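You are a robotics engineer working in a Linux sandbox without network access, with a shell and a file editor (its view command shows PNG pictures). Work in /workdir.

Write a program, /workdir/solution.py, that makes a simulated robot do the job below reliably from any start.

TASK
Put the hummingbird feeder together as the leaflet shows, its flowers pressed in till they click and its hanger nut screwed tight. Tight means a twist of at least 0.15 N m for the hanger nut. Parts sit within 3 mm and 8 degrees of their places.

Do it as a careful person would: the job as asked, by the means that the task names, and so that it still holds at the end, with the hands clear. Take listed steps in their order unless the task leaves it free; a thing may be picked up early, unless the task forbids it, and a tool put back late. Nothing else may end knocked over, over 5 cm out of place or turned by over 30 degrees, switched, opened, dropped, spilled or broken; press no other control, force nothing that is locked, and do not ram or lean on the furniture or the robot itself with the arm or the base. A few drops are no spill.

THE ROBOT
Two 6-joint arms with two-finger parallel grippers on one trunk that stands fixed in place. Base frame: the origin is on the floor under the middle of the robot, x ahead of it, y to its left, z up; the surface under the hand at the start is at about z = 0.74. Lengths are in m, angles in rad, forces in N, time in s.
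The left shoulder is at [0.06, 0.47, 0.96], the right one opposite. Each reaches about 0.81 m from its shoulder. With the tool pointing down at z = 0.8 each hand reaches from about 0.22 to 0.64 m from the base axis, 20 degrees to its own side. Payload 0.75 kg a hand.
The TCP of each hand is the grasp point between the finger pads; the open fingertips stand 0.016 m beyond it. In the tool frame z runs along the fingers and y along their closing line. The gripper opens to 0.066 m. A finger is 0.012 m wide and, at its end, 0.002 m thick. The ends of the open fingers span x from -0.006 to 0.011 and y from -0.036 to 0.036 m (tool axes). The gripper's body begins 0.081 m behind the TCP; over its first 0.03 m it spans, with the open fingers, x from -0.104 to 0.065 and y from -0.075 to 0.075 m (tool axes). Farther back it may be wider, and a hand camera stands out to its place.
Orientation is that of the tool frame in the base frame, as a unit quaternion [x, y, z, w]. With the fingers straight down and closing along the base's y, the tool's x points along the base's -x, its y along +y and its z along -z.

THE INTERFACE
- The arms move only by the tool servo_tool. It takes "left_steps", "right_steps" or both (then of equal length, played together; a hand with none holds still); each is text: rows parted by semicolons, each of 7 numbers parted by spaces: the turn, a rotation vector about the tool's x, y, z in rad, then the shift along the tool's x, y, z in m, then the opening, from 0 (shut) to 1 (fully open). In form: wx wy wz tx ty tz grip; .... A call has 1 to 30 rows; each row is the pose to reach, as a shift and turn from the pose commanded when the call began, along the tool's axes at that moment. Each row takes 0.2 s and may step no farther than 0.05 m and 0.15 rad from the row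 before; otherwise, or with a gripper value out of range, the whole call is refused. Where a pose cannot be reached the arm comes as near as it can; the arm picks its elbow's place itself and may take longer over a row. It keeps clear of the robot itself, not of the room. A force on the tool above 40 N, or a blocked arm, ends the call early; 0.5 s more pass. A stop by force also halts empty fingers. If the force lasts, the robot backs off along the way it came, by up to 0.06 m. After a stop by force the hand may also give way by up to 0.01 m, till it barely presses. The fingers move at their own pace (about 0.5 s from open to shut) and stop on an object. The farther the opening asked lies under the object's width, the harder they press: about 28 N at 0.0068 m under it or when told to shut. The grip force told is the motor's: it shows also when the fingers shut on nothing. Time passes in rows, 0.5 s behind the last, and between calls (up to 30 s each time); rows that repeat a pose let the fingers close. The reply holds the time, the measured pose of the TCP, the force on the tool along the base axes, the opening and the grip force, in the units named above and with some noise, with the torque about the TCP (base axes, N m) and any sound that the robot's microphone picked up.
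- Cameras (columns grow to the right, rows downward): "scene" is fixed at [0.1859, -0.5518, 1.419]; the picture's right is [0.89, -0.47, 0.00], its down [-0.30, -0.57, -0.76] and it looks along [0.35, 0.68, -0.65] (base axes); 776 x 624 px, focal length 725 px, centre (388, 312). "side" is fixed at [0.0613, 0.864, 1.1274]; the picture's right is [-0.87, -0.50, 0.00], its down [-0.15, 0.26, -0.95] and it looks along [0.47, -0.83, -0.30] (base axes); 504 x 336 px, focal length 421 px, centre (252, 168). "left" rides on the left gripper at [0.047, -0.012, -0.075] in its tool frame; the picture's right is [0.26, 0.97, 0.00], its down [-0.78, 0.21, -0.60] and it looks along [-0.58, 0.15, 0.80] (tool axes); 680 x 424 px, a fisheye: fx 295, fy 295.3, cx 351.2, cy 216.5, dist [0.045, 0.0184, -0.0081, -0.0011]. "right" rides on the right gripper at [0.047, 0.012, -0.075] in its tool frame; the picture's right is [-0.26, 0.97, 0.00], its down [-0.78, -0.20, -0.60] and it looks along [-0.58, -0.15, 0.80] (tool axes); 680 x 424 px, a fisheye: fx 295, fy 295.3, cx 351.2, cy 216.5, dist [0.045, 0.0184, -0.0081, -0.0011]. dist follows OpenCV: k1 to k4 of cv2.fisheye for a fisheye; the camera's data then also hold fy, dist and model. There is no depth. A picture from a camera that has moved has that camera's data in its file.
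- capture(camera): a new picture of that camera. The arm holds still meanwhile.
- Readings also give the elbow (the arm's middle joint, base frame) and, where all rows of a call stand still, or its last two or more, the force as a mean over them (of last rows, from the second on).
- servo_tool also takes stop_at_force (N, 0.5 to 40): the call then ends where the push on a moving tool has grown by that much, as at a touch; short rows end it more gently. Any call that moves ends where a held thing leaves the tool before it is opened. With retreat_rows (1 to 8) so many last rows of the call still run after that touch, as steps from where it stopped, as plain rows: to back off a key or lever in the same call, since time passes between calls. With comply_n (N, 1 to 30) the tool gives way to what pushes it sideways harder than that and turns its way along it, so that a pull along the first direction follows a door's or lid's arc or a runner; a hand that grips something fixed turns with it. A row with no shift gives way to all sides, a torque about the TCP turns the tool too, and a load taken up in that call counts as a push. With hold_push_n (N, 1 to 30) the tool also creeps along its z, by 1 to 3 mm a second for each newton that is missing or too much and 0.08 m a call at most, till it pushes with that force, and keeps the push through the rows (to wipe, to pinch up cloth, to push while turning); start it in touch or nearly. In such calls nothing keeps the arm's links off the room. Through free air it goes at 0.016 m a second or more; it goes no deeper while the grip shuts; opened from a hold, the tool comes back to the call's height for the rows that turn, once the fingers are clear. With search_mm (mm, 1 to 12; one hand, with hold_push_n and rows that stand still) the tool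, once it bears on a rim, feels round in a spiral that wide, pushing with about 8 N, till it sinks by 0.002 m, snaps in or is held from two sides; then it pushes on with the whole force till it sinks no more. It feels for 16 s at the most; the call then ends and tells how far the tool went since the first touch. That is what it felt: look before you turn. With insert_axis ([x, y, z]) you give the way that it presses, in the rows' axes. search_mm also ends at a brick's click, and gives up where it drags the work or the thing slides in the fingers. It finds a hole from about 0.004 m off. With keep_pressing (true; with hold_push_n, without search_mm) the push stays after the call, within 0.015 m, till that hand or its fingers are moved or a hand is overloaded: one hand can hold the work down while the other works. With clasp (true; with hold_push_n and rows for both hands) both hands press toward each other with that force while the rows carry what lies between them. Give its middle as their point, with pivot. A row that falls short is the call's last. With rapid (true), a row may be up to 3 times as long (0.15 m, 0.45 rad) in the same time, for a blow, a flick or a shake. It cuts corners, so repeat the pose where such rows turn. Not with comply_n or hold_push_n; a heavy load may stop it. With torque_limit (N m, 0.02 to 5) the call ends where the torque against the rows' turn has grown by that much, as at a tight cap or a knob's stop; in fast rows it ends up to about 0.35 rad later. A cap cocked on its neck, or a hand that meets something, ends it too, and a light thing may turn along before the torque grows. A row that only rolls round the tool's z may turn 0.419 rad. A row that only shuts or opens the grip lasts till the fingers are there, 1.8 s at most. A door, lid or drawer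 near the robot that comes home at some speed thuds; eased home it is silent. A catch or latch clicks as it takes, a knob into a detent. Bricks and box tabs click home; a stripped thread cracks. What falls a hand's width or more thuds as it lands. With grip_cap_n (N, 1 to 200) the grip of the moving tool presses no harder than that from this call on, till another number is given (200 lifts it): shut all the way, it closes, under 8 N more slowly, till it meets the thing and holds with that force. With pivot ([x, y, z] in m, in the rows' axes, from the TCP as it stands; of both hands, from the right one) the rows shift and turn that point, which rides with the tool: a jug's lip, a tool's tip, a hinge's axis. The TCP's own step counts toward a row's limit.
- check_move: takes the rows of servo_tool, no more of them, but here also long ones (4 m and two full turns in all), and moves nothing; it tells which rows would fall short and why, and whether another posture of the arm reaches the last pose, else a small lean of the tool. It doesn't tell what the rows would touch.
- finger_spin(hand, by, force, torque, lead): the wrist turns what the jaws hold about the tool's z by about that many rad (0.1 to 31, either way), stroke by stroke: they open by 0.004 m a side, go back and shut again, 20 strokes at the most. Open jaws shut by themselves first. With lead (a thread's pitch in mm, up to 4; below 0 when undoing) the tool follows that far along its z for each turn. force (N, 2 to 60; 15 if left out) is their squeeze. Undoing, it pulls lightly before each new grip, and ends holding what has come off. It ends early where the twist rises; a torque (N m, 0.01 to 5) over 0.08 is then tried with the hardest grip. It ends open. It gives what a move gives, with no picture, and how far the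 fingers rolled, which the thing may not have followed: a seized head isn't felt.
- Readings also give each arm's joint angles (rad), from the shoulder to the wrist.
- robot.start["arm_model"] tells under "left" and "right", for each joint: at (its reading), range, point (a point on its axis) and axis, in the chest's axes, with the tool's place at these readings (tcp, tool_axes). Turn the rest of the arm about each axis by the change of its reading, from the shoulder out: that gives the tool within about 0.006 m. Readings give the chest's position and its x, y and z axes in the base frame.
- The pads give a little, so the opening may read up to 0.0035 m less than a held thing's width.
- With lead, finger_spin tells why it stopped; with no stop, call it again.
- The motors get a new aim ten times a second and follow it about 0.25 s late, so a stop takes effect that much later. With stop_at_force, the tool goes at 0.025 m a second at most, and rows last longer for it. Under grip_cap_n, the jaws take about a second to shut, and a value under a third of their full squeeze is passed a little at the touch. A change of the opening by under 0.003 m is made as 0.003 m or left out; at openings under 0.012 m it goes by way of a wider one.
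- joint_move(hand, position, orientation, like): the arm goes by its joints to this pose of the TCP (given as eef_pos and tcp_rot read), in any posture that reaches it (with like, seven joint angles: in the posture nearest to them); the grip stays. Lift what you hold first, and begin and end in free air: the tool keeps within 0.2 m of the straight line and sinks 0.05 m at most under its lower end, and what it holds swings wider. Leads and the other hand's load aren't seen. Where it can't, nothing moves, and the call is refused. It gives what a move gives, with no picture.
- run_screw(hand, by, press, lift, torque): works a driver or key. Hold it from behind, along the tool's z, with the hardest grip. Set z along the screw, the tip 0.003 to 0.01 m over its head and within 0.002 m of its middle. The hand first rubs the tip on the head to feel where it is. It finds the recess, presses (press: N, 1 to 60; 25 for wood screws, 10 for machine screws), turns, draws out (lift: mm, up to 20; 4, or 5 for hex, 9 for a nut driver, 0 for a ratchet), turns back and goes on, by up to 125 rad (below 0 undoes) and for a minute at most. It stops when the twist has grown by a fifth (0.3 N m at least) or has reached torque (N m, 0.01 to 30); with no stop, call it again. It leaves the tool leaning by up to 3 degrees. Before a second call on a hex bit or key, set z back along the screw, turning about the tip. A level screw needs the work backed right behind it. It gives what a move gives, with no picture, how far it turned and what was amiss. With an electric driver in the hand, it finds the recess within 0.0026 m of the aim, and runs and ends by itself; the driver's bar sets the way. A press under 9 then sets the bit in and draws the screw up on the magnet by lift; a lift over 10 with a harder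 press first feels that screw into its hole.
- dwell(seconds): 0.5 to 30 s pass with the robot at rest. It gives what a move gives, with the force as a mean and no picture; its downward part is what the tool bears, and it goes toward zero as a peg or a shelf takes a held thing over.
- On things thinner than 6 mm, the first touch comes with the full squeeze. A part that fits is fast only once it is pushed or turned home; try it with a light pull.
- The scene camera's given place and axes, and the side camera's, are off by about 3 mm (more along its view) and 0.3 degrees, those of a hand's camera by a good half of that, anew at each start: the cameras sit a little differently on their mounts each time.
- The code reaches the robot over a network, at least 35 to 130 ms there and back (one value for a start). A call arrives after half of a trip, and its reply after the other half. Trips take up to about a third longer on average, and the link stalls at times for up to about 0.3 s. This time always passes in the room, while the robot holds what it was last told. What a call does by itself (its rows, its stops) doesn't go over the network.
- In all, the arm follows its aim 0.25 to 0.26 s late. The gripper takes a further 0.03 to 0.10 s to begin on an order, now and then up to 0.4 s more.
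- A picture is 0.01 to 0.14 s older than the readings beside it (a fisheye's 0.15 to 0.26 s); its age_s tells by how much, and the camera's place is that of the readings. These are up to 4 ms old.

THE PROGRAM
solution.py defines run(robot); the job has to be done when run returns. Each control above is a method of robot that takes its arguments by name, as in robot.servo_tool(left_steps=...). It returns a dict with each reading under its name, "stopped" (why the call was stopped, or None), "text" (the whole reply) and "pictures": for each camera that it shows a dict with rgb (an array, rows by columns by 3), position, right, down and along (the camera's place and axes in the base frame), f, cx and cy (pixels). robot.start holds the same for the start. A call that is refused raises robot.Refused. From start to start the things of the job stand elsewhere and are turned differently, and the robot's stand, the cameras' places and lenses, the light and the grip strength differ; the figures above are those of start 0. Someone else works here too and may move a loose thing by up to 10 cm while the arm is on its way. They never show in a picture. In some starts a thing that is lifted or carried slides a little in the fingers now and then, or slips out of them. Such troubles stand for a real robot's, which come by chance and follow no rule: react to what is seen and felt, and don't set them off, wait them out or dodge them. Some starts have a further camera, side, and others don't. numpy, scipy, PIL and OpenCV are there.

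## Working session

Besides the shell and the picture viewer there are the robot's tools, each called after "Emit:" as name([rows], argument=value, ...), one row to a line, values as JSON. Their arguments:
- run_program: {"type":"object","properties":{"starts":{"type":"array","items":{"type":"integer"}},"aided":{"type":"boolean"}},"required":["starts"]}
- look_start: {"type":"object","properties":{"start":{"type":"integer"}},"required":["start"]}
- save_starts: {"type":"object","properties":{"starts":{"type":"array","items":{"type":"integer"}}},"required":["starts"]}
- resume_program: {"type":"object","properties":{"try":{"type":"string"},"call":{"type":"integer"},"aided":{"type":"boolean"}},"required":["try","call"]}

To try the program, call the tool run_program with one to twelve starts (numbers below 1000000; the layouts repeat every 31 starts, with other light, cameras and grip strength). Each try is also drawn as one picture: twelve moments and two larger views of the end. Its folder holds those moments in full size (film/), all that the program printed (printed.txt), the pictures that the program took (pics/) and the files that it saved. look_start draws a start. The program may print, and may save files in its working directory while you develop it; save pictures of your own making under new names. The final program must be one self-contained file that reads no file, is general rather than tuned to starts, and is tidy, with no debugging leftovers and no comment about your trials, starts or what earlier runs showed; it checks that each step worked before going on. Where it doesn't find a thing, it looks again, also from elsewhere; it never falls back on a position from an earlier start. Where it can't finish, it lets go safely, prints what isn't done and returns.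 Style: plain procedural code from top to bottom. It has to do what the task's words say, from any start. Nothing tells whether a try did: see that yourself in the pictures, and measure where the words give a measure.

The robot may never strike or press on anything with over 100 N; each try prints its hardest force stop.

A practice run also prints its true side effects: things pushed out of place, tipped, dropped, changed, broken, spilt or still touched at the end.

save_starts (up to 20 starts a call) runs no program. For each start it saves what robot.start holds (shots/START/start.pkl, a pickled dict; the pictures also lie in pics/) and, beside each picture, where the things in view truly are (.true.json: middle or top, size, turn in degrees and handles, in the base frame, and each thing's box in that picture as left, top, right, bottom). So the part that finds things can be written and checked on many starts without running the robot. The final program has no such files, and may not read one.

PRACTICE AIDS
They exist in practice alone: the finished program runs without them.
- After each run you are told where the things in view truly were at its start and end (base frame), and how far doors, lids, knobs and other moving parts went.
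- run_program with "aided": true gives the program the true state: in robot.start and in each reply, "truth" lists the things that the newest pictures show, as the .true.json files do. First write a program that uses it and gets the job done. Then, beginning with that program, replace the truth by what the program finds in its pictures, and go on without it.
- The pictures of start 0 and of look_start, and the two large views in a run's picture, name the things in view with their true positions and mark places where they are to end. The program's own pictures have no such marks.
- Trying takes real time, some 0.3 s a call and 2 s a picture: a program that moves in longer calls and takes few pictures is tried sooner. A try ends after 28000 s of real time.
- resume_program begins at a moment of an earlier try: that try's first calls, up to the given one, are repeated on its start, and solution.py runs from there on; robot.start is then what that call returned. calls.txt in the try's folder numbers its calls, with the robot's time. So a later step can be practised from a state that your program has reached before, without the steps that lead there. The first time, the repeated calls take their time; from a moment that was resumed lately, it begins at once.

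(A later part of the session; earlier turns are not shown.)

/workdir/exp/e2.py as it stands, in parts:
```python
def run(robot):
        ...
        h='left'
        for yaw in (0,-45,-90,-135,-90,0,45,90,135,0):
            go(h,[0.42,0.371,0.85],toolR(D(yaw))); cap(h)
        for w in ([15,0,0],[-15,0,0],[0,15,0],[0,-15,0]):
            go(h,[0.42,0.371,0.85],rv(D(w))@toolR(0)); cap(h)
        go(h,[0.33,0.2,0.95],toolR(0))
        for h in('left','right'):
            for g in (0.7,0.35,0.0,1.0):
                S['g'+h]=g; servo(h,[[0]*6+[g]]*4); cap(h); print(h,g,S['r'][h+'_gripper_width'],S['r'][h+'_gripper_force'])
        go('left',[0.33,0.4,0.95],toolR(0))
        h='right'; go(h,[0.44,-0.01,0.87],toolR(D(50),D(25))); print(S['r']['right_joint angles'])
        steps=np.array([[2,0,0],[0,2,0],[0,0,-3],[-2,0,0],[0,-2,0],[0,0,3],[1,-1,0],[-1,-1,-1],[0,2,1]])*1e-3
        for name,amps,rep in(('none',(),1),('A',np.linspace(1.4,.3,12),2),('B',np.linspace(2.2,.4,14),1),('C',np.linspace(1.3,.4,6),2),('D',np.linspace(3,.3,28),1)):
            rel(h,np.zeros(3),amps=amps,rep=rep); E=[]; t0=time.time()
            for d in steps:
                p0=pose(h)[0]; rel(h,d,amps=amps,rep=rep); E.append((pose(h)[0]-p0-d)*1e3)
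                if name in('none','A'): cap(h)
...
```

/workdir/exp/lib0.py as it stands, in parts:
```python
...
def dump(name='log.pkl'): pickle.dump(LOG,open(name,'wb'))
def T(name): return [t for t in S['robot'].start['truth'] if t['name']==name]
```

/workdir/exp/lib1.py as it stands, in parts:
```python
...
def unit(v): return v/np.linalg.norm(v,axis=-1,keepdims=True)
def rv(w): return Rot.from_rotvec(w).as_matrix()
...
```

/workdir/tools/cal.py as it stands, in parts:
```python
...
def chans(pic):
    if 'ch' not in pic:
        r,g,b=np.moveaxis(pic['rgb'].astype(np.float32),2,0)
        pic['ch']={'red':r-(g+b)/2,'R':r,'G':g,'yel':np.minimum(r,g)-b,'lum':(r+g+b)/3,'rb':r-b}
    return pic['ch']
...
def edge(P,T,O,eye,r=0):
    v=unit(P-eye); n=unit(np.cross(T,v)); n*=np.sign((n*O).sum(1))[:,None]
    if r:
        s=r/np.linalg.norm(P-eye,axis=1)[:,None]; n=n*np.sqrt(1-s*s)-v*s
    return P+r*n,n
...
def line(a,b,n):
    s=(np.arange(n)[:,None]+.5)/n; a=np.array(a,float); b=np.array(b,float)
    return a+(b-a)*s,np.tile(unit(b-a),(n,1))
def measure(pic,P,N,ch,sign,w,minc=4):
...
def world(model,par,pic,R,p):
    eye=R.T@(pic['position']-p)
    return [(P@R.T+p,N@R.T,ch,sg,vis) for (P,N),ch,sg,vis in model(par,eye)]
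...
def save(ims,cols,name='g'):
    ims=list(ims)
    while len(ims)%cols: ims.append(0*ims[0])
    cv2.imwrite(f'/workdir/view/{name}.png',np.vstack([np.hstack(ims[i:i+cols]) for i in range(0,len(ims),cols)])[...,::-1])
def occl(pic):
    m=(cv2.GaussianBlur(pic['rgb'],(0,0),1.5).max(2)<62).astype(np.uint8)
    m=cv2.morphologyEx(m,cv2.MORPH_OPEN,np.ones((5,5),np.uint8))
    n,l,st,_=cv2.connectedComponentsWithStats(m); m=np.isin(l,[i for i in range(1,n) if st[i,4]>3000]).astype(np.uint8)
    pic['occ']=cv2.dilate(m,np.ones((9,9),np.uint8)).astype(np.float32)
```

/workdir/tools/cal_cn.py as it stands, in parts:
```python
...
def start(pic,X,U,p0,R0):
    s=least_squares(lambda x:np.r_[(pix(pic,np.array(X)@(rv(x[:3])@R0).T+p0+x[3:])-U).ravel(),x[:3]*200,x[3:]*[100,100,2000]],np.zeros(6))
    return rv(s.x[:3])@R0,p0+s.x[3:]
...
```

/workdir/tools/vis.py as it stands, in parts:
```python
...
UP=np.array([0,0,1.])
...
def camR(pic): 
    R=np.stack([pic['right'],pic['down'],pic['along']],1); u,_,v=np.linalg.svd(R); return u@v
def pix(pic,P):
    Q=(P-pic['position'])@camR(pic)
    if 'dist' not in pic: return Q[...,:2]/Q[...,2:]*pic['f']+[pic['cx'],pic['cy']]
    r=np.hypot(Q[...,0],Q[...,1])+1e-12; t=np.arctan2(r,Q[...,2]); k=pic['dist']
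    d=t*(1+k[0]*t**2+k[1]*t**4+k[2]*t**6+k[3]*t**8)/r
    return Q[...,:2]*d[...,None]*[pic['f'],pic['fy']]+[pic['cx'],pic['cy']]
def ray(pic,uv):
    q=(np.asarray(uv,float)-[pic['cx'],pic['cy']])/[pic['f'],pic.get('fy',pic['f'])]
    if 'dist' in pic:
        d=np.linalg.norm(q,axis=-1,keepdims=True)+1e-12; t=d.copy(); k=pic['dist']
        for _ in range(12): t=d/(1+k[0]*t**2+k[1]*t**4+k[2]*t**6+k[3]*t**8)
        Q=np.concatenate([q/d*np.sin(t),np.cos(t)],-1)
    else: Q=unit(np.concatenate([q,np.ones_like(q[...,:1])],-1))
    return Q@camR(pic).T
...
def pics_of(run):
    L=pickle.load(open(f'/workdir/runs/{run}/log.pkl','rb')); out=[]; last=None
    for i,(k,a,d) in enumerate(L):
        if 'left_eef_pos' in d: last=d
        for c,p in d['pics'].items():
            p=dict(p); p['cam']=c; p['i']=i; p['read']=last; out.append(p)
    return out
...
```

Emit:
run_program(starts=[0], aided=true)

```text
start 0: the program crashed; ended at 140 s after 103 calls; force stops 0; side effects: none; picture: runs/004_start0/film.png
truly, at the start (base frame, m): feeder dish middle [0.535, 0.095, 0.789], turned -121.0 degrees; feeder cover middle [0.42, 0.371, 0.755], turned -109.0 degrees; ant moat cup middle [0.571, -0.108, 0.754], turned -122.0 degrees; flower port middle [0.483, -0.061, 0.761], turned -92.0 degrees; flower port middle [0.481, -0.108, 0.761], turned -92.0 degrees; flower port middle [0.479, -0.155, 0.761], turned -92.0 degrees; flower port middle [0.477, -0.202, 0.761], turned -92.0 degrees; flower port middle [0.475, -0.249, 0.761], turned -92.0 degrees; hanger nut middle [0.583, -0.219, 0.766], turned -119.0 degrees; flower holder middle [0.479, -0.155, 0.749], turned -92.0 degrees
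truly, at the end (base frame, m): feeder dish middle [0.535, 0.095, 0.789], turned -121.0 degrees; feeder cover middle [0.42, 0.371, 0.755], turned -109.0 degrees; ant moat cup middle [0.571, -0.108, 0.754], turned -122.0 degrees; flower port middle [0.483, -0.061, 0.761], turned -92.0 degrees; flower port middle [0.481, -0.108, 0.761], turned -92.0 degrees; flower port middle [0.479, -0.155, 0.761], turned -92.0 degrees; flower port middle [0.477, -0.202, 0.761], turned -92.0 degrees; flower port middle [0.475, -0.249, 0.761], turned -92.0 degrees; hanger nut middle [0.583, -0.219, 0.766], turned -119.0 degrees; flower holder middle [0.479, -0.155, 0.749], turned -92.0 degrees; feeder leaflet middle [0.831, 0.061, 0.873], turned -93.0 degrees
left 0.7 0.046 0.0
left 0.35 0.023 0.1
left 0.0 0.0 22.0
left 1.0 0.0659 0.0
right 0.7 0.046 0.0
right 0.35 0.023 0.0
right 0.0 0.0 21.7
right 1.0 0.0659 0.1
[0.885, 0.667, 0.0, 1.272, -0.01, 0.768, 0.019]
none rms [1.1 1.1 1.5] max [2.7 2.8 3.5] wall 16.634845495224
A rms [1.2 0.9 1.9] max [2.  1.5 4.1] wall 49.97745394706726
Traceback (most recent call last):
  File "solution.py", line 86, in run
    rel(h,np.zeros(3),amps=amps,rep=rep); E=[]; t0=time.time()
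    ~~~^^^^^^^^^^^^^^^^^^^^^^^^^^^^^^^^^
  File "solution.py", line 64, in rel
    return servo(h,rows,**kw)
  File "solution.py", line 24, in servo
    return note('servo',a,S['robot'].servo_tool(**a))
                          ~~~~~~~~~~~~~~~~~~~~~^^^^^
Refused: row 3 steps farther than a row can; nothing moved
```

```bash
cd /workdir; cat > tools/an2.py <<'E'
from cal import *
import cal_cover,cal_dish
np.set_printoptions(precision=1,suppress=True,linewidth=200)
CP={k:v*1e-3 for k,v in {'Rr': 100.3, 'rr': 2.19, 'zr': 7.49, 'Rd': 83.94, 'zd': 8.6, 'Rh': 54.77, 'zh': 11.9, 'rh': 4.36, 'rc': 3.43, 'zt': 30.0, 'rs': 1.88, 'zs': 7.4}.items()}
DP={k:v*1e-3 for k,v in {'Ro': 78.5, 'zr': 34.08, 'rr': 2.49, 'zt': 98.0, 'zp': 34.23, 'Rf': 52.23, 'zf': -0.53}.items()}
def fit(model,par,pic,R,p,ws=(16,12,8,5,3,2,2)):
    for w in ws:
        A=[];b=[]
        for P,N,ch,sg,vis in world(model,par,pic,R,p):
            m,ok=measure(pic,P,N,ch,sg,w); ok=ok&vis; d=np.linalg.norm(P-pic['position'],axis=1)[:,None]
            A.append((np.hstack([np.cross(P-p,N),N])*pic['f']/d)[ok]); b.append((pic['f']*(m*N).sum(1))[ok])
        A=np.vstack(A); b=np.concatenate(b); x=np.zeros(6)
        for _ in range(8):
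            W=1/(1+((b-A@x)/max(.4,w/4))**2); x=np.linalg.solve((A.T*W)@A+np.diag([1e3]*3+[1e4]*3),(A.T*W)@b)
        R=rv(x[:3])@R; p=p+x[3:]
    return R,p,np.median(abs(b)),len(b)
if __name__=='__main__':
    A=pics_of('004_start0'); L=[p for p in A if p['cam']=='left' and p['i']>0][:14]
    Rt=rv(UP*np.radians(-127)); pt=np.array([.42,.371,.74]); OUT=[]
    for pic in L:
        occl(pic); rd=pic['read']; tp=np.array(rd['left_eef_pos']); tR=Rot.from_quat(rd['left_tcp_rot']).as_matrix()
        best=max((fit(cal_cover.model,CP,pic,rv(w)@rv(UP*np.radians(5.5))@Rt,tp+rv(w)@(pt-tp)) for w in [np.radians([a,b,0]) for a in(-3,0,3) for b in(-3,0,3)]),key=lambda r:r[3]/(r[2]+.2)); R,p,e,n=best
        dR=Rt@R.T; true=dR@(tp-p)+pt; w=np.degrees(Rot.from_matrix(dR).as_rotvec())
        print(np.round(rd['left_joint angles'],2).tolist(),'dp',(true-tp)*1e3,'world',w,'tool',tR.T@w,round(e,2),n)
        OUT.append((tp,tR,true,dR@tR,rd['left_joint angles']))
    pickle.dump(OUT,open('/workdir/view/roll.pkl','wb'))
    Rr=[p for p in A if p['cam']=='right' and p['i']>0][4:]; R,p=np.eye(3),np.array([.535,.095,.74]); last=None
    for pic in Rr:
        occl(pic); rd=pic['read']; tp=np.array(rd['right_eef_pos'])
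        R,p,e,n=fit(cal_dish.model,DP,pic,R,p); 
        print('tcp',(tp-[.44,-.01,.87])*1e3,'dish',(p-[.535,.095,.74])*1e3,np.degrees(R[:2,2]),round(e,2),n,(np.array(rd['right_joint angles'])*1e3).round().astype(int).tolist())
E
cd tools; python3 an2.py
```

```text
[0.26, 0.26, 0.0, 1.97, 0.01, 0.9, 0.26] dp [-1.7 -0.4  0.6] world [ 2.3 -1.2 -5.4] tool [-2.3 -1.2  5.4] 0.19 319
[0.26, 0.27, 0.0, 1.96, -0.0, 0.92, -0.52] dp [-0.8  1.   0.5] world [ 2.3 -1.2 -5.4] tool [-2.5  0.8  5.4] 0.22 320
[0.27, 0.27, 0.0, 1.96, -0.0, 0.91, -1.3] dp [1.  1.2 0.7] world [ 2.2 -1.2 -5.4] tool [-1.2  2.2  5.4] 0.18 318
[0.27, 0.27, 0.0, 1.96, 0.0, 0.92, -2.09] dp [2.  0.  0.5] world [ 2.2 -1.1 -5.4] tool [0.8 2.4 5.4] 0.19 326
[0.27, 0.26, 0.0, 1.96, 0.0, 0.91, -1.31] dp [1.  1.1 0.6] world [ 2.2 -1.1 -5.4] tool [-1.1  2.2  5.4] 0.18 325
[0.27, 0.26, 0.0, 1.97, -0.0, 0.91, 0.27] dp [-1.8 -0.6  0.4] world [ 2.3 -1.2 -5.4] tool [-2.3 -1.2  5.4] 0.2 322
[0.27, 0.26, 0.0, 1.96, 0.0, 0.92, 1.05] dp [-1.2 -1.9  0.4] world [ 2.4 -1.1 -5.4] tool [-0.9 -2.5  5.4] 0.2 304
[0.27, 0.26, 0.0, 1.96, 0.0, 0.9, 1.84] dp [-0.2 -3.4  0.4] world [ 2.4 -1.1 -5.3] tool [ 1.1 -2.4  5.4] 0.21 329
[0.27, 0.26, 0.0, 1.96, -0.0, 0.91, 2.63] dp [ 1.8 -3.3  0.3] world [ 2.5 -1.  -5.3] tool [ 2.4 -1.1  5.3] 0.21 319
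[0.27, 0.26, 0.0, 1.97, -0.0, 0.91, 0.27] dp [-1.9  0.1  0.5] world [ 2.5 -1.3 -5.3] tool [-2.5 -1.3  5.3] 0.18 325
[0.4, 0.32, 0.0, 1.9, -0.28, 1.03, 0.55] dp [ 0.3 -2.   2.1] world [ 2.2 -0.8 -5.5] tool [-2.2 -2.2  5.1] 0.17 290
[0.13, 0.26, 0.0, 2.01, 0.35, 0.87, -0.1] dp [-4.8  0.2 -1.8] world [ 2.6 -1.6 -5.3] tool [-2.6 -0.2  5.5] 0.2 324
[0.24, 0.41, 0.0, 1.76, 0.06, 1.23, 0.21] dp [-2.2  1.5 -0.1] world [ 1.8 -1.1 -5.1] tool [-3.1 -1.1  4.5] 0.21 354
[0.31, 0.15, 0.0, 2.17, -0.15, 0.57, 0.43] dp [-2.1 -3.7  0.9] world [ 2.8 -1.3 -5.5] tool [-1.3 -1.3  6.1] 0.17 295
tcp [2.  0.3 0.1] dish [-1.6 -3.2 -4.3] [0.5 0.6] 0.22 167 [880, 672, 0, 1262, -9, 773, 14]
tcp [3.  1.5 0.2] dish [-1.3 -2.8 -4.9] [0.5 0.6] 0.24 160 [880, 677, 0, 1251, -9, 778, 14]
tcp [ 3.2  1.8 -1.8] dish [-1.5 -3.2 -5.2] [0.5 0.6] 0.24 163 [880, 681, 0, 1251, -9, 773, 14]
tcp [ 3.9  2.5 -1.5] dish [-1.5 -3.4 -4.2] [0.4 0.6] 0.16 132 [880, 682, 0, 1251, -9, 768, 14]
tcp [ 3.3  1.5 -3.3] dish [-1.7 -3.5 -3.8] [0.5 0.6] 0.17 129 [880, 682, 0, 1257, -9, 764, 14]
tcp [ 2.7  1.2 -3.8] dish [-1.6 -3.3 -4.2] [0.5 0.7] 0.15 167 [880, 682, 0, 1257, -9, 768, 14]
tcp [ 2.6  1.1 -3.8] dish [-1.7 -3.3 -4.1] [0.4 0.6] 0.18 131 [880, 681, 0, 1258, -9, 768, 14]
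tcp [ 1.7 -0.2 -6.3] dish [-2.  -3.4 -4.4] [0.4 0.5] 0.16 133 [880, 681, 0, 1265, -9, 764, 14]
tcp [ 1.1 -1.  -6.6] dish [-1.8 -3.4 -4. ] [0.5 0.6] 0.15 132 [880, 681, 0, 1265, -9, 770, 14]
tcp [ 3.4 -1.2 -5.9] dish [-2.2 -3.8 -4.9] [0.6 0.7] 0.19 131 [876, 686, 0, 1255, -2, 777, 0]
tcp [ 3.2  0.5 -6.5] dish [-1.7 -3.2 -4.2] [0.6 0.7] 0.22 155 [876, 691, 0, 1248, 2, 778, 0]
tcp [ 4.6  1.  -9.7] dish [-1.5 -3.4 -4.4] [0.4 0.6] 0.16 129 [876, 696, 0, 1251, -2, 764, 0]
tcp [ 3.7  2.4 -5.6] dish [-1.8 -3.5 -4.1] [0.5 0.6] 0.14 130 [880, 689, 0, 1251, -5, 764, 9]
tcp [ 1.7 -0.8 -8.5] dish [-1.7 -3.  -3.8] [0.4 0.4] 0.18 137 [878, 682, 0, 1271, -2, 759, 2]
tcp [ 3.1 -0.1 -4.8] dish [-1.7 -3.4 -4. ] [0.4 0.5] 0.19 131 [876, 681, 0, 1262, -2, 766, 2]
tcp [ 3.7 -1.6 -5.8] dish [-1.6 -3.3 -4.2] [0.4 0.6] 0.17 128 [874, 682, 0, 1262, -2, 768, 3]
tcp [ 1.4 -3.3 -6.4] dish [-3.3 -3.3 -5.3] [0.8 0.6] 0.19 147 [876, 677, 0, 1274, -2, 766, 3]
tcp [ 2.4  0.2 -3.5] dish [-1.7 -2.9 -3.4] [0.4 0.5] 0.15 129 [878, 679, 0, 1262, -2, 768, 2]
```

```bash
cd /workdir
cd tools; python3 - <<'E'
from cal import *
A=pics_of('004_start0')
L=[p for p in A if p['cam']=='left' and p['i']>0][14:18]; R=[p for p in A if p['cam']=='right' and p['i']>0][:4]
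ims=[(255*(p['rgb']/255.)**.55).astype(np.uint8)[100:,100:600] for p in [L[3],L[1],L[2],R[3],R[1],R[2]]]
ims=[cv2.resize(i,None,fx=1.3,fy=1.3,interpolation=cv2.INTER_CUBIC) for i in ims]
save(ims,3)
for p in(L[0],R[0]):
    h=p['cam']; rd=p['read']; tp=np.array(rd[h+'_eef_pos']); tR=Rot.from_quat(rd[h+'_tcp_rot']).as_matrix(); print(tR.T@(p['position']-tp),(tR.T@camR(p)).round(4).T)
E
```

```text
[ 0.0468    -0.0121987 -0.0753494] [[ 2.529e-01  9.675e-01 -6.000e-04]
 [-7.764e-01  2.025e-01 -5.968e-01]
 [-5.773e-01  1.514e-01  8.024e-01]]
[ 0.04662171  0.01150771 -0.07680475] [[-2.586e-01  9.660e-01 -5.000e-04]
 [-7.759e-01 -2.080e-01 -5.956e-01]
 [-5.755e-01 -1.536e-01  8.033e-01]]
```

View /workdir/view/g.png

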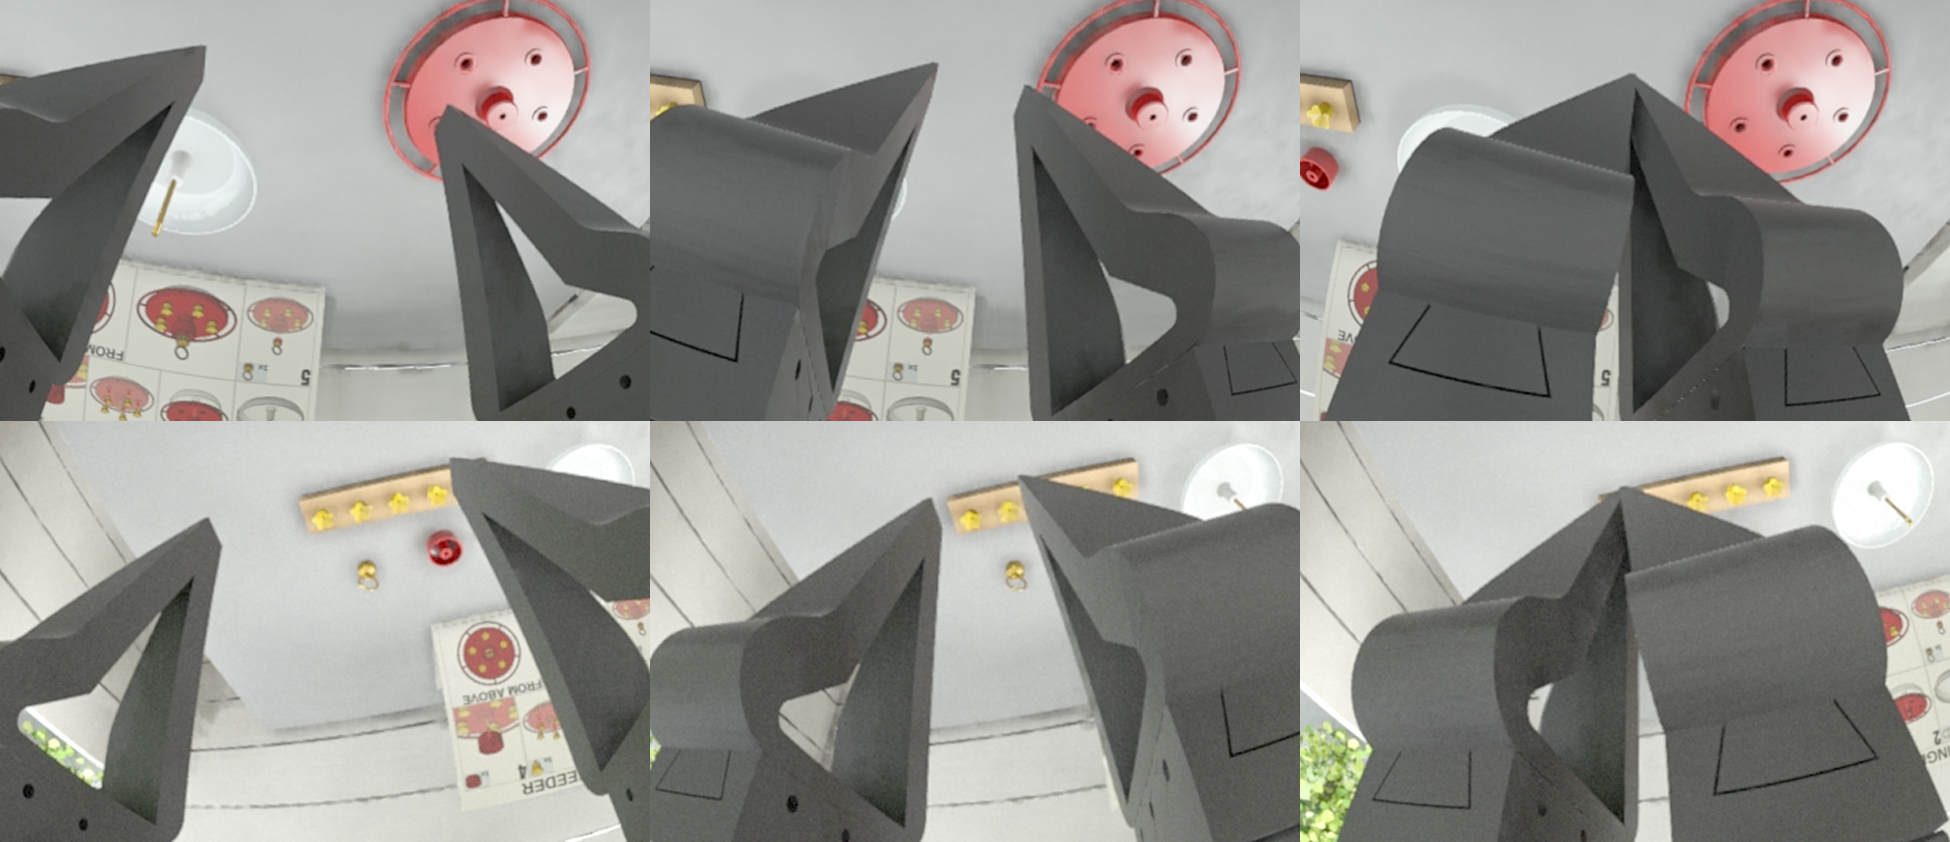

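```bash
cd /workdir/tools; python3 - <<'E'
from cal import *
np.set_printoptions(precision=2,suppress=True,linewidth=200)
for h in('left','right'):
    C=[];W=[];T=[];F=[]; acc=0
    for s in range(31):
        d=pickle.load(open(f'/workdir/shots/{s}/start.pkl','rb')); p=d['pictures'][h]
        tp=np.array(d[h+'_eef_pos']); tR=Rot.from_quat(d[h+'_tcp_rot']).as_matrix()
        C.append(tR.T@(p['position']-tp)*1e3); W.append(Rot.from_matrix(tR.T@camR(p)).as_euler('xyz',degrees=True)); F.append([p['f'],p['fy'],p['cx'],p['cy'],p['dist'][0],p['rgb'].shape[1]])
        g=cv2.GaussianBlur(p['rgb'],(0,0),1).mean(2); T.append([np.median(g[300:400,20:680][(g[300:400,20:680]<90)]),np.percentile(g[250:400,470:500] if h=='left' else g[250:400,215:240],90),np.median(g[20:120,200:480])])
        acc=acc+g/31
    print(h,np.mean(C,0),np.std(C,0),np.mean(W,0),np.std(W,0),np.mean(F,0),np.std(F,0)); print(np.array(T).T.round())
    cv2.imwrite(f'/workdir/view/mean_{h}.png',acc)
ims=[]
for s in range(0,24):
    d=pickle.load(open(f'/workdir/shots/{s}/start.pkl','rb')); ims.append(cv2.resize(d['pictures']['left' if s%2 else 'right']['rgb'],None,fx=.5,fy=.5,interpolation=cv2.INTER_AREA))
save(ims,6)
E
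```

```text
left [ 47.12 -12.49 -75.47] [0.32 0.37 0.17] [-36.61  -0.02  75.14] [0.07 0.06 0.06] [295.   295.3  351.2  216.5    0.04 680.  ] [0. 0. 0. 0. 0. 0.]
[[ 32.  44.  45.  49.  46.  36.  30.  37.  48.  29.  40.  37.  32.  36.  26.  28.  32.  34.  32.  45.  43.  26.  37.  36.  48.  30.  42.  44.  28.  31.  33.]
 [ 39.  52.  53.  59.  59.  41.  36.  42.  53.  35.  50.  42.  38.  43.  30.  31.  39.  41.  38.  51.  50.  28.  48.  42.  57.  36.  52.  50.  32.  36.  37.]
 [142. 157. 166. 173. 162. 192. 181. 164. 170. 125. 146. 153. 144. 132. 152. 121. 131. 174. 165. 167. 170. 129. 141. 135. 195. 154. 167. 221. 165. 117. 162.]]
right [ 47.2   12.41 -76.29] [0.75 0.64 0.23] [-36.63   0.   104.86] [0.07 0.06 0.07] [295.   295.3  351.2  216.5    0.04 680.  ] [0. 0. 0. 0. 0. 0.]
[[ 38.  31.  37.  39.  38.  32.  40.  43.  43.  23.  31.  39.  37.  39.  29.  34.  26.  33.  30.  40.  36.  26.  31.  47.  38.  19.  37.  36.  25.  32.  26.]
 [ 44.  35.  43.  54.  47.  40.  71.  64.  53.  28.  37.  41.  42.  43.  42.  48.  30.  41.  39.  51.  38.  34.  39.  58.  47.  75.  45.  51.  34.  36.  28.]
 [172. 150. 158. 177. 160. 174. 219. 184. 175. 127. 135. 174. 145. 155. 152. 153. 131. 175. 166. 178. 162. 151. 162. 189. 196. 111. 160. 184. 140. 142. 136.]][ WARN:0@0.832] global loadsave.cpp:1063 imwrite_ Unsupported depth image for selected encoder is fallbacked to CV_8U.
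```

View /workdir/view/g.png

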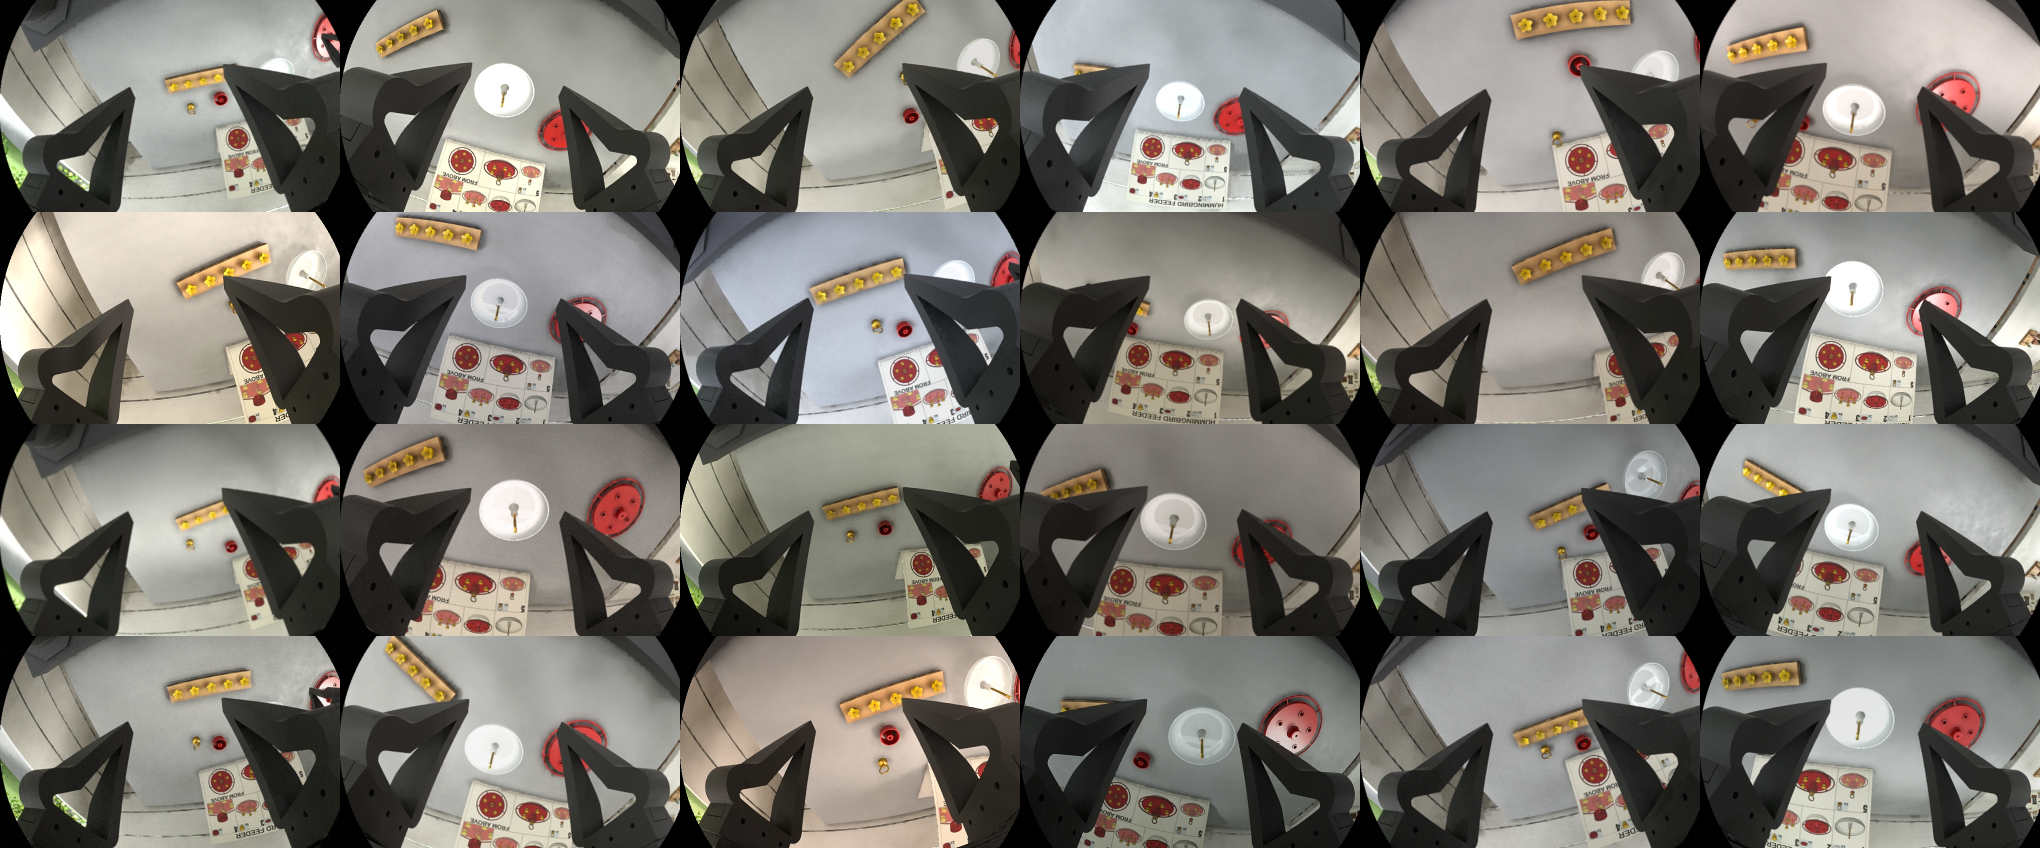

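```bash
cd /workdir/tools; cat > cal_finger.py <<'E'
from cal import *
np.set_printoptions(precision=2,suppress=True,linewidth=200)
def toolpic(p,rd,h):
    tp=np.array(rd[h+'_eef_pos']); tR=Rot.from_quat(rd[h+'_tcp_rot']).as_matrix(); q=dict(p)
    q['position']=tR.T@(p['position']-tp)
    for k in('right','down','along'): q[k]=tR.T@p[k]
    q['w']=rd[h+'_gripper_width']; q['h']=h; q.pop('ch',None); return q
def model(q,w,eye):
    out=[]
    for s in(1,-1):
        f=lambda x,y,z: np.array([x,s*(w/2+y),z])
        A,B,C,D=f(q['xa'],0,-.04),f(q['xb'],0,q['zb']),f(q['xc'],q['yc'],q['zb']),f(q['xd'],q['yd'],-.012)
        P,T=line(A,B+(A-B)*.05,24); out.append(edge(P,T,np.tile([0,-s,0.],(24,1)),eye))
        P,T=line(C+(D-C)*.08,D,16); out.append(edge(P,T,np.tile([0,s,1.],(16,1)),eye))
    return np.vstack([o[0] for o in out]),np.vstack([o[1] for o in out])
if __name__=='__main__':
    groups=[]
    for s in range(31):
        d=pickle.load(open(f'/workdir/shots/{s}/start.pkl','rb'))
        for h in('left','right'): groups.append([toolpic(d['pictures'][h],d,h)])
    A=pics_of('004_start0')
    groups[0]+=[toolpic(p,p['read'],'left') for p in [p for p in A if p['cam']=='left' and p['i']>0][14:16]]
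    groups[1]+=[toolpic(p,p['read'],'right') for p in [p for p in A if p['cam']=='right' and p['i']>0][:2]]
    p=groups[0][0]
    for uv,y in(((257,157),-.033),((258,136),-.035),((160,380),-.033),((435,203),.033),((444,181),.035),((462,400),.033)):
        r=ray(p,uv); print(uv,(p['position']+r*(y-p['position'][1])/r[1])*1e3)
    par=dict(xa=-.012,xb=-.004,zb=.016,xc=.008,yc=.002,xd=.02,yd=.02); names=['xa','xb','xc','xd','yd']
    off=np.zeros((len(groups),3))
    for w in(25,16,10,6,4,3,3):
        M=[[measure(dict(p,position=p['position']+o,ch=chans(p)),*model(par,p['w'],p['position']+o),'lum',-1,w,6) for p in g] for g,o in zip(groups,off)]
        def res(x):
            q=dict(par); q.update({k:par[k]+v*1e-3 for k,v in zip(names,x)}); O=off+x[len(names):].reshape(-1,3)*1e-3; out=[O.ravel()*200,x[:len(names)]*.01]
            for g,o,m in zip(groups,O,M):
                for p,(r,ok) in zip(g,m):
                    P,N=model(q,p['w'],p['position']+o); out.append((295*((unit(P-p['position']-o)-r)*N).sum(1))*ok)
            return np.concatenate(out)
        n=len(names); x=np.zeros(n+off.size); r0=res(x); Jm=np.zeros((len(r0),len(x)))
        owner=np.r_[np.repeat(np.arange(len(groups)),3),-np.ones(n),np.concatenate([np.full(80*len(g),i) for i,g in enumerate(groups)])]
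        for j in range(n): e=x.copy(); e[j]=.01; Jm[:,j]=(res(e)-r0)/.01
        for j in range(3):
            e=x.copy(); e[n+j::3]=.01; d=(res(e)-r0)/.01
            for i in range(len(groups)): Jm[owner==i,n+3*i+j]=d[owner==i]
        for _ in range(8):
            W=1/(1+((r0+Jm@x)/max(.5,w/4))**2); W[:off.size]=1; x=-np.linalg.solve((Jm.T*W)@Jm,(Jm.T*W)@r0)
        par.update({k:par[k]+v*1e-3 for k,v in zip(names,x)}); off=off+x[n:].reshape(-1,3)*1e-3
        print(w,np.median(abs(r0[off.size:])),{k:round(float(v)*1e3,2) for k,v in par.items()})
    print(off[:2]*1e3); print('left',off[0::2].mean(0)*1e3,off[0::2].std(0)*1e3,'right',off[1::2].mean(0)*1e3,off[1::2].std(0)*1e3)
    for k in(0,1): print('true mount',np.std([g[0]['position'] for g in groups[k::2]]+off[k::2],0)*1e3)
    ims=[]
    for g,o in list(zip(groups,off))[:2]:
        for p in g:
            im=(255*(p['rgb']/255.)**.55).astype(np.uint8); q=dict(p,position=p['position']+o)
            for u in pix(q,model(par,p['w'],q['position'])[0]): cv2.circle(im,(int(u[0]*16),int(u[1]*16)),20,(255,0,255),-1,cv2.LINE_AA,4)
            ims.append(im[100:,100:600])
    save(ims,3)
E
time python3 cal_finger.py
```

```text
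(257, 157) [ -2.67 -33.    16.61]
(258, 136) [  2.34 -35.    23.24]
(160, 380) [ -9.56 -33.   -59.22]
(435, 203) [-2.54 33.   12.27]
(444, 181) [ 4.58 35.   17.49]
(462, 400) [-16.68  33.   -53.11]
25 5.784020658867127 {'xa': -11.03, 'xb': -0.56, 'zb': 16.0, 'xc': 8.7, 'yc': 2.0, 'xd': 12.36, 'yd': 2.42}
16 1.7763930499761609 {'xa': -10.96, 'xb': -0.57, 'zb': 16.0, 'xc': 8.69, 'yc': 2.0, 'xd': 14.8, 'yd': 7.77}
10 1.1957720330434778 {'xa': -11.51, 'xb': -0.87, 'zb': 16.0, 'xc': 9.38, 'yc': 2.0, 'xd': 16.33, 'yd': 8.97}
6 0.5315086522015243 {'xa': -11.7, 'xb': -0.64, 'zb': 16.0, 'xc': 9.45, 'yc': 2.0, 'xd': 16.49, 'yd': 8.92}
4 0.375222371978547 {'xa': -11.84, 'xb': -0.44, 'zb': 16.0, 'xc': 9.33, 'yc': 2.0, 'xd': 16.4, 'yd': 8.81}
3 0.3080382306888739 {'xa': -11.91, 'xb': -0.35, 'zb': 16.0, 'xc': 9.23, 'yc': 2.0, 'xd': 16.31, 'yd': 8.79}
3 0.27650986386075727 {'xa': -11.94, 'xb': -0.36, 'zb': 16.0, 'xc': 9.22, 'yc': 2.0, 'xd': 16.26, 'yd': 8.92}
[[ 1.86  0.75  3.61]
 [ 0.18 -1.04  3.41]]
left [0.13 0.93 1.65] [1.16 1.24 1.85] right [-0.12 -0.89  2.53] [1.46 1.27 1.75]
true mount [1.05 1.22 1.81]
true mount [1.33 1.24 1.74]
real	0m8.196s
user	0m7.360s
sys	0m1.010s
```

View /workdir/view/g.png

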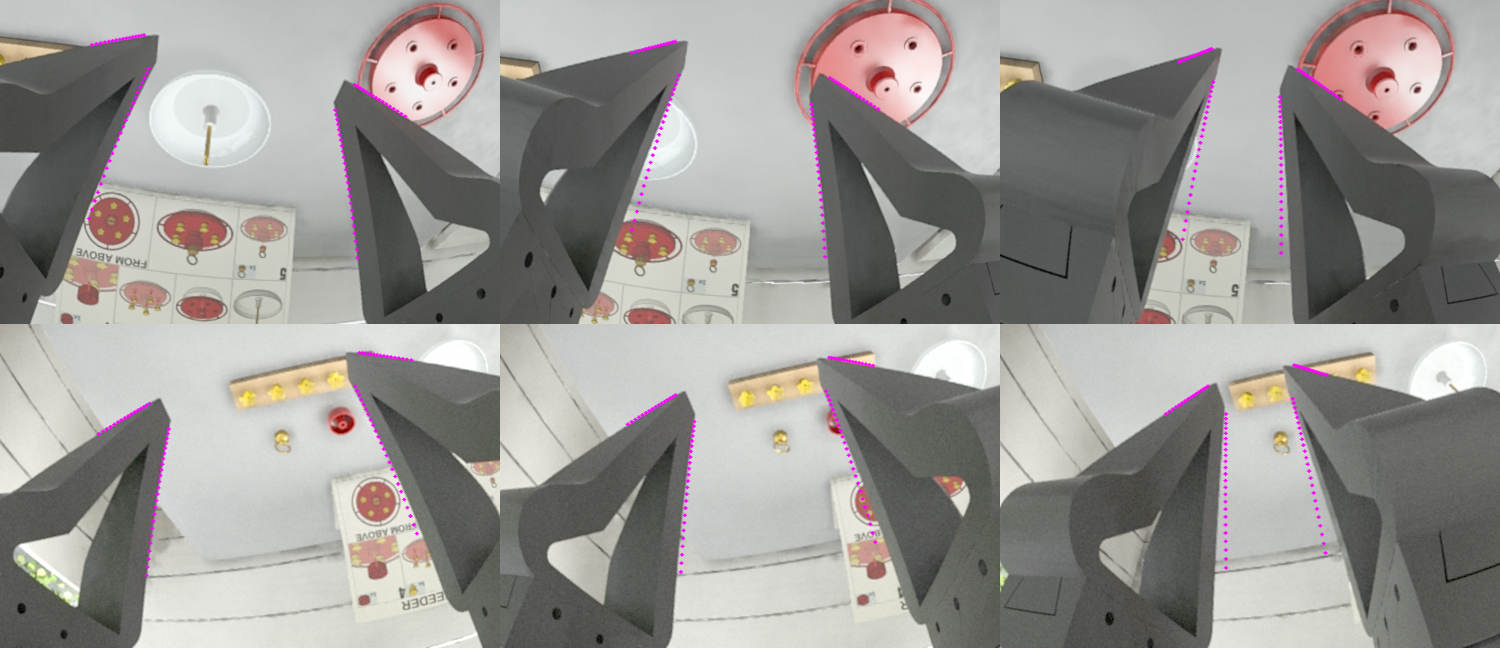

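```bash
cd /workdir/tools; sed -i "s/A,B,C,D=f(q\['xa'\],0,-.04),f(q\['xb'\],0,q\['zb'\])/A,B,C,D=f(q['xa'],q['ya'],-.04),f(q['xb'],q['yb'],q['zb'])/; s/par=dict(xa=-.012,xb=-.004,zb=.016,xc=.008,yc=.002,xd=.02,yd=.02); names=\['xa','xb','xc','xd','yd'\]/par=dict(xa=-.014,xb=-.002,zb=.016,xc=.007,yc=.002,xd=.014,yd=.009,ya=.003,yb=0.);names=['xa','xb','xc','xd','yd','ya','yb','yc']/; s/for w in(25,16,10,6,4,3,3)/for w in(25,16,12,10,8,6,4,3,3,3)/; s/O.ravel()\*200/O.ravel()*500/; s/        print(w,np/        if w==3: print(w,np/" cal_finger.py; python3 cal_finger.py | tail -8; python3 - <<'E'
from cal_finger import *
A=pics_of('004_start0')
for h in('left','right'):
    C=np.array([toolpic(p,p['read'],h)['position'] for p in A if p['cam']==h]); print(h,C.mean(0)*1e3,C.std(0)*1e3,C[0]*1e3)
E
```

```text
3 0.12564543240072748 {'xa': -20.46, 'xb': -0.6, 'zb': 16.0, 'xc': 8.59, 'yc': 1.95, 'xd': 14.39, 'yd': 13.26, 'ya': 5.2, 'yb': -0.17}
3 0.12207242918925976 {'xa': -20.46, 'xb': -0.6, 'zb': 16.0, 'xc': 8.59, 'yc': 1.95, 'xd': 14.4, 'yd': 13.25, 'ya': 5.2, 'yb': -0.17}
3 0.12203833161589822 {'xa': -20.46, 'xb': -0.6, 'zb': 16.0, 'xc': 8.59, 'yc': 1.95, 'xd': 14.4, 'yd': 13.25, 'ya': 5.2, 'yb': -0.17}
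[[ 2.35  0.18  0.8 ]
 [ 0.44 -0.27  1.38]]
left [ 0.12  0.22 -0.43] [1.2  1.28 1.76] right [-0.12 -0.17  0.43] [1.48 1.26 1.86]
true mount [1.1  1.26 1.74]
true mount [1.36 1.23 1.84]
left [ 46.94 -12.23 -75.52] [0.39 0.31 0.12] [ 46.89 -11.81 -75.57]
right [ 47.17  11.45 -76.61] [0.27 0.17 0.13] [ 47.    11.57 -76.54]
```

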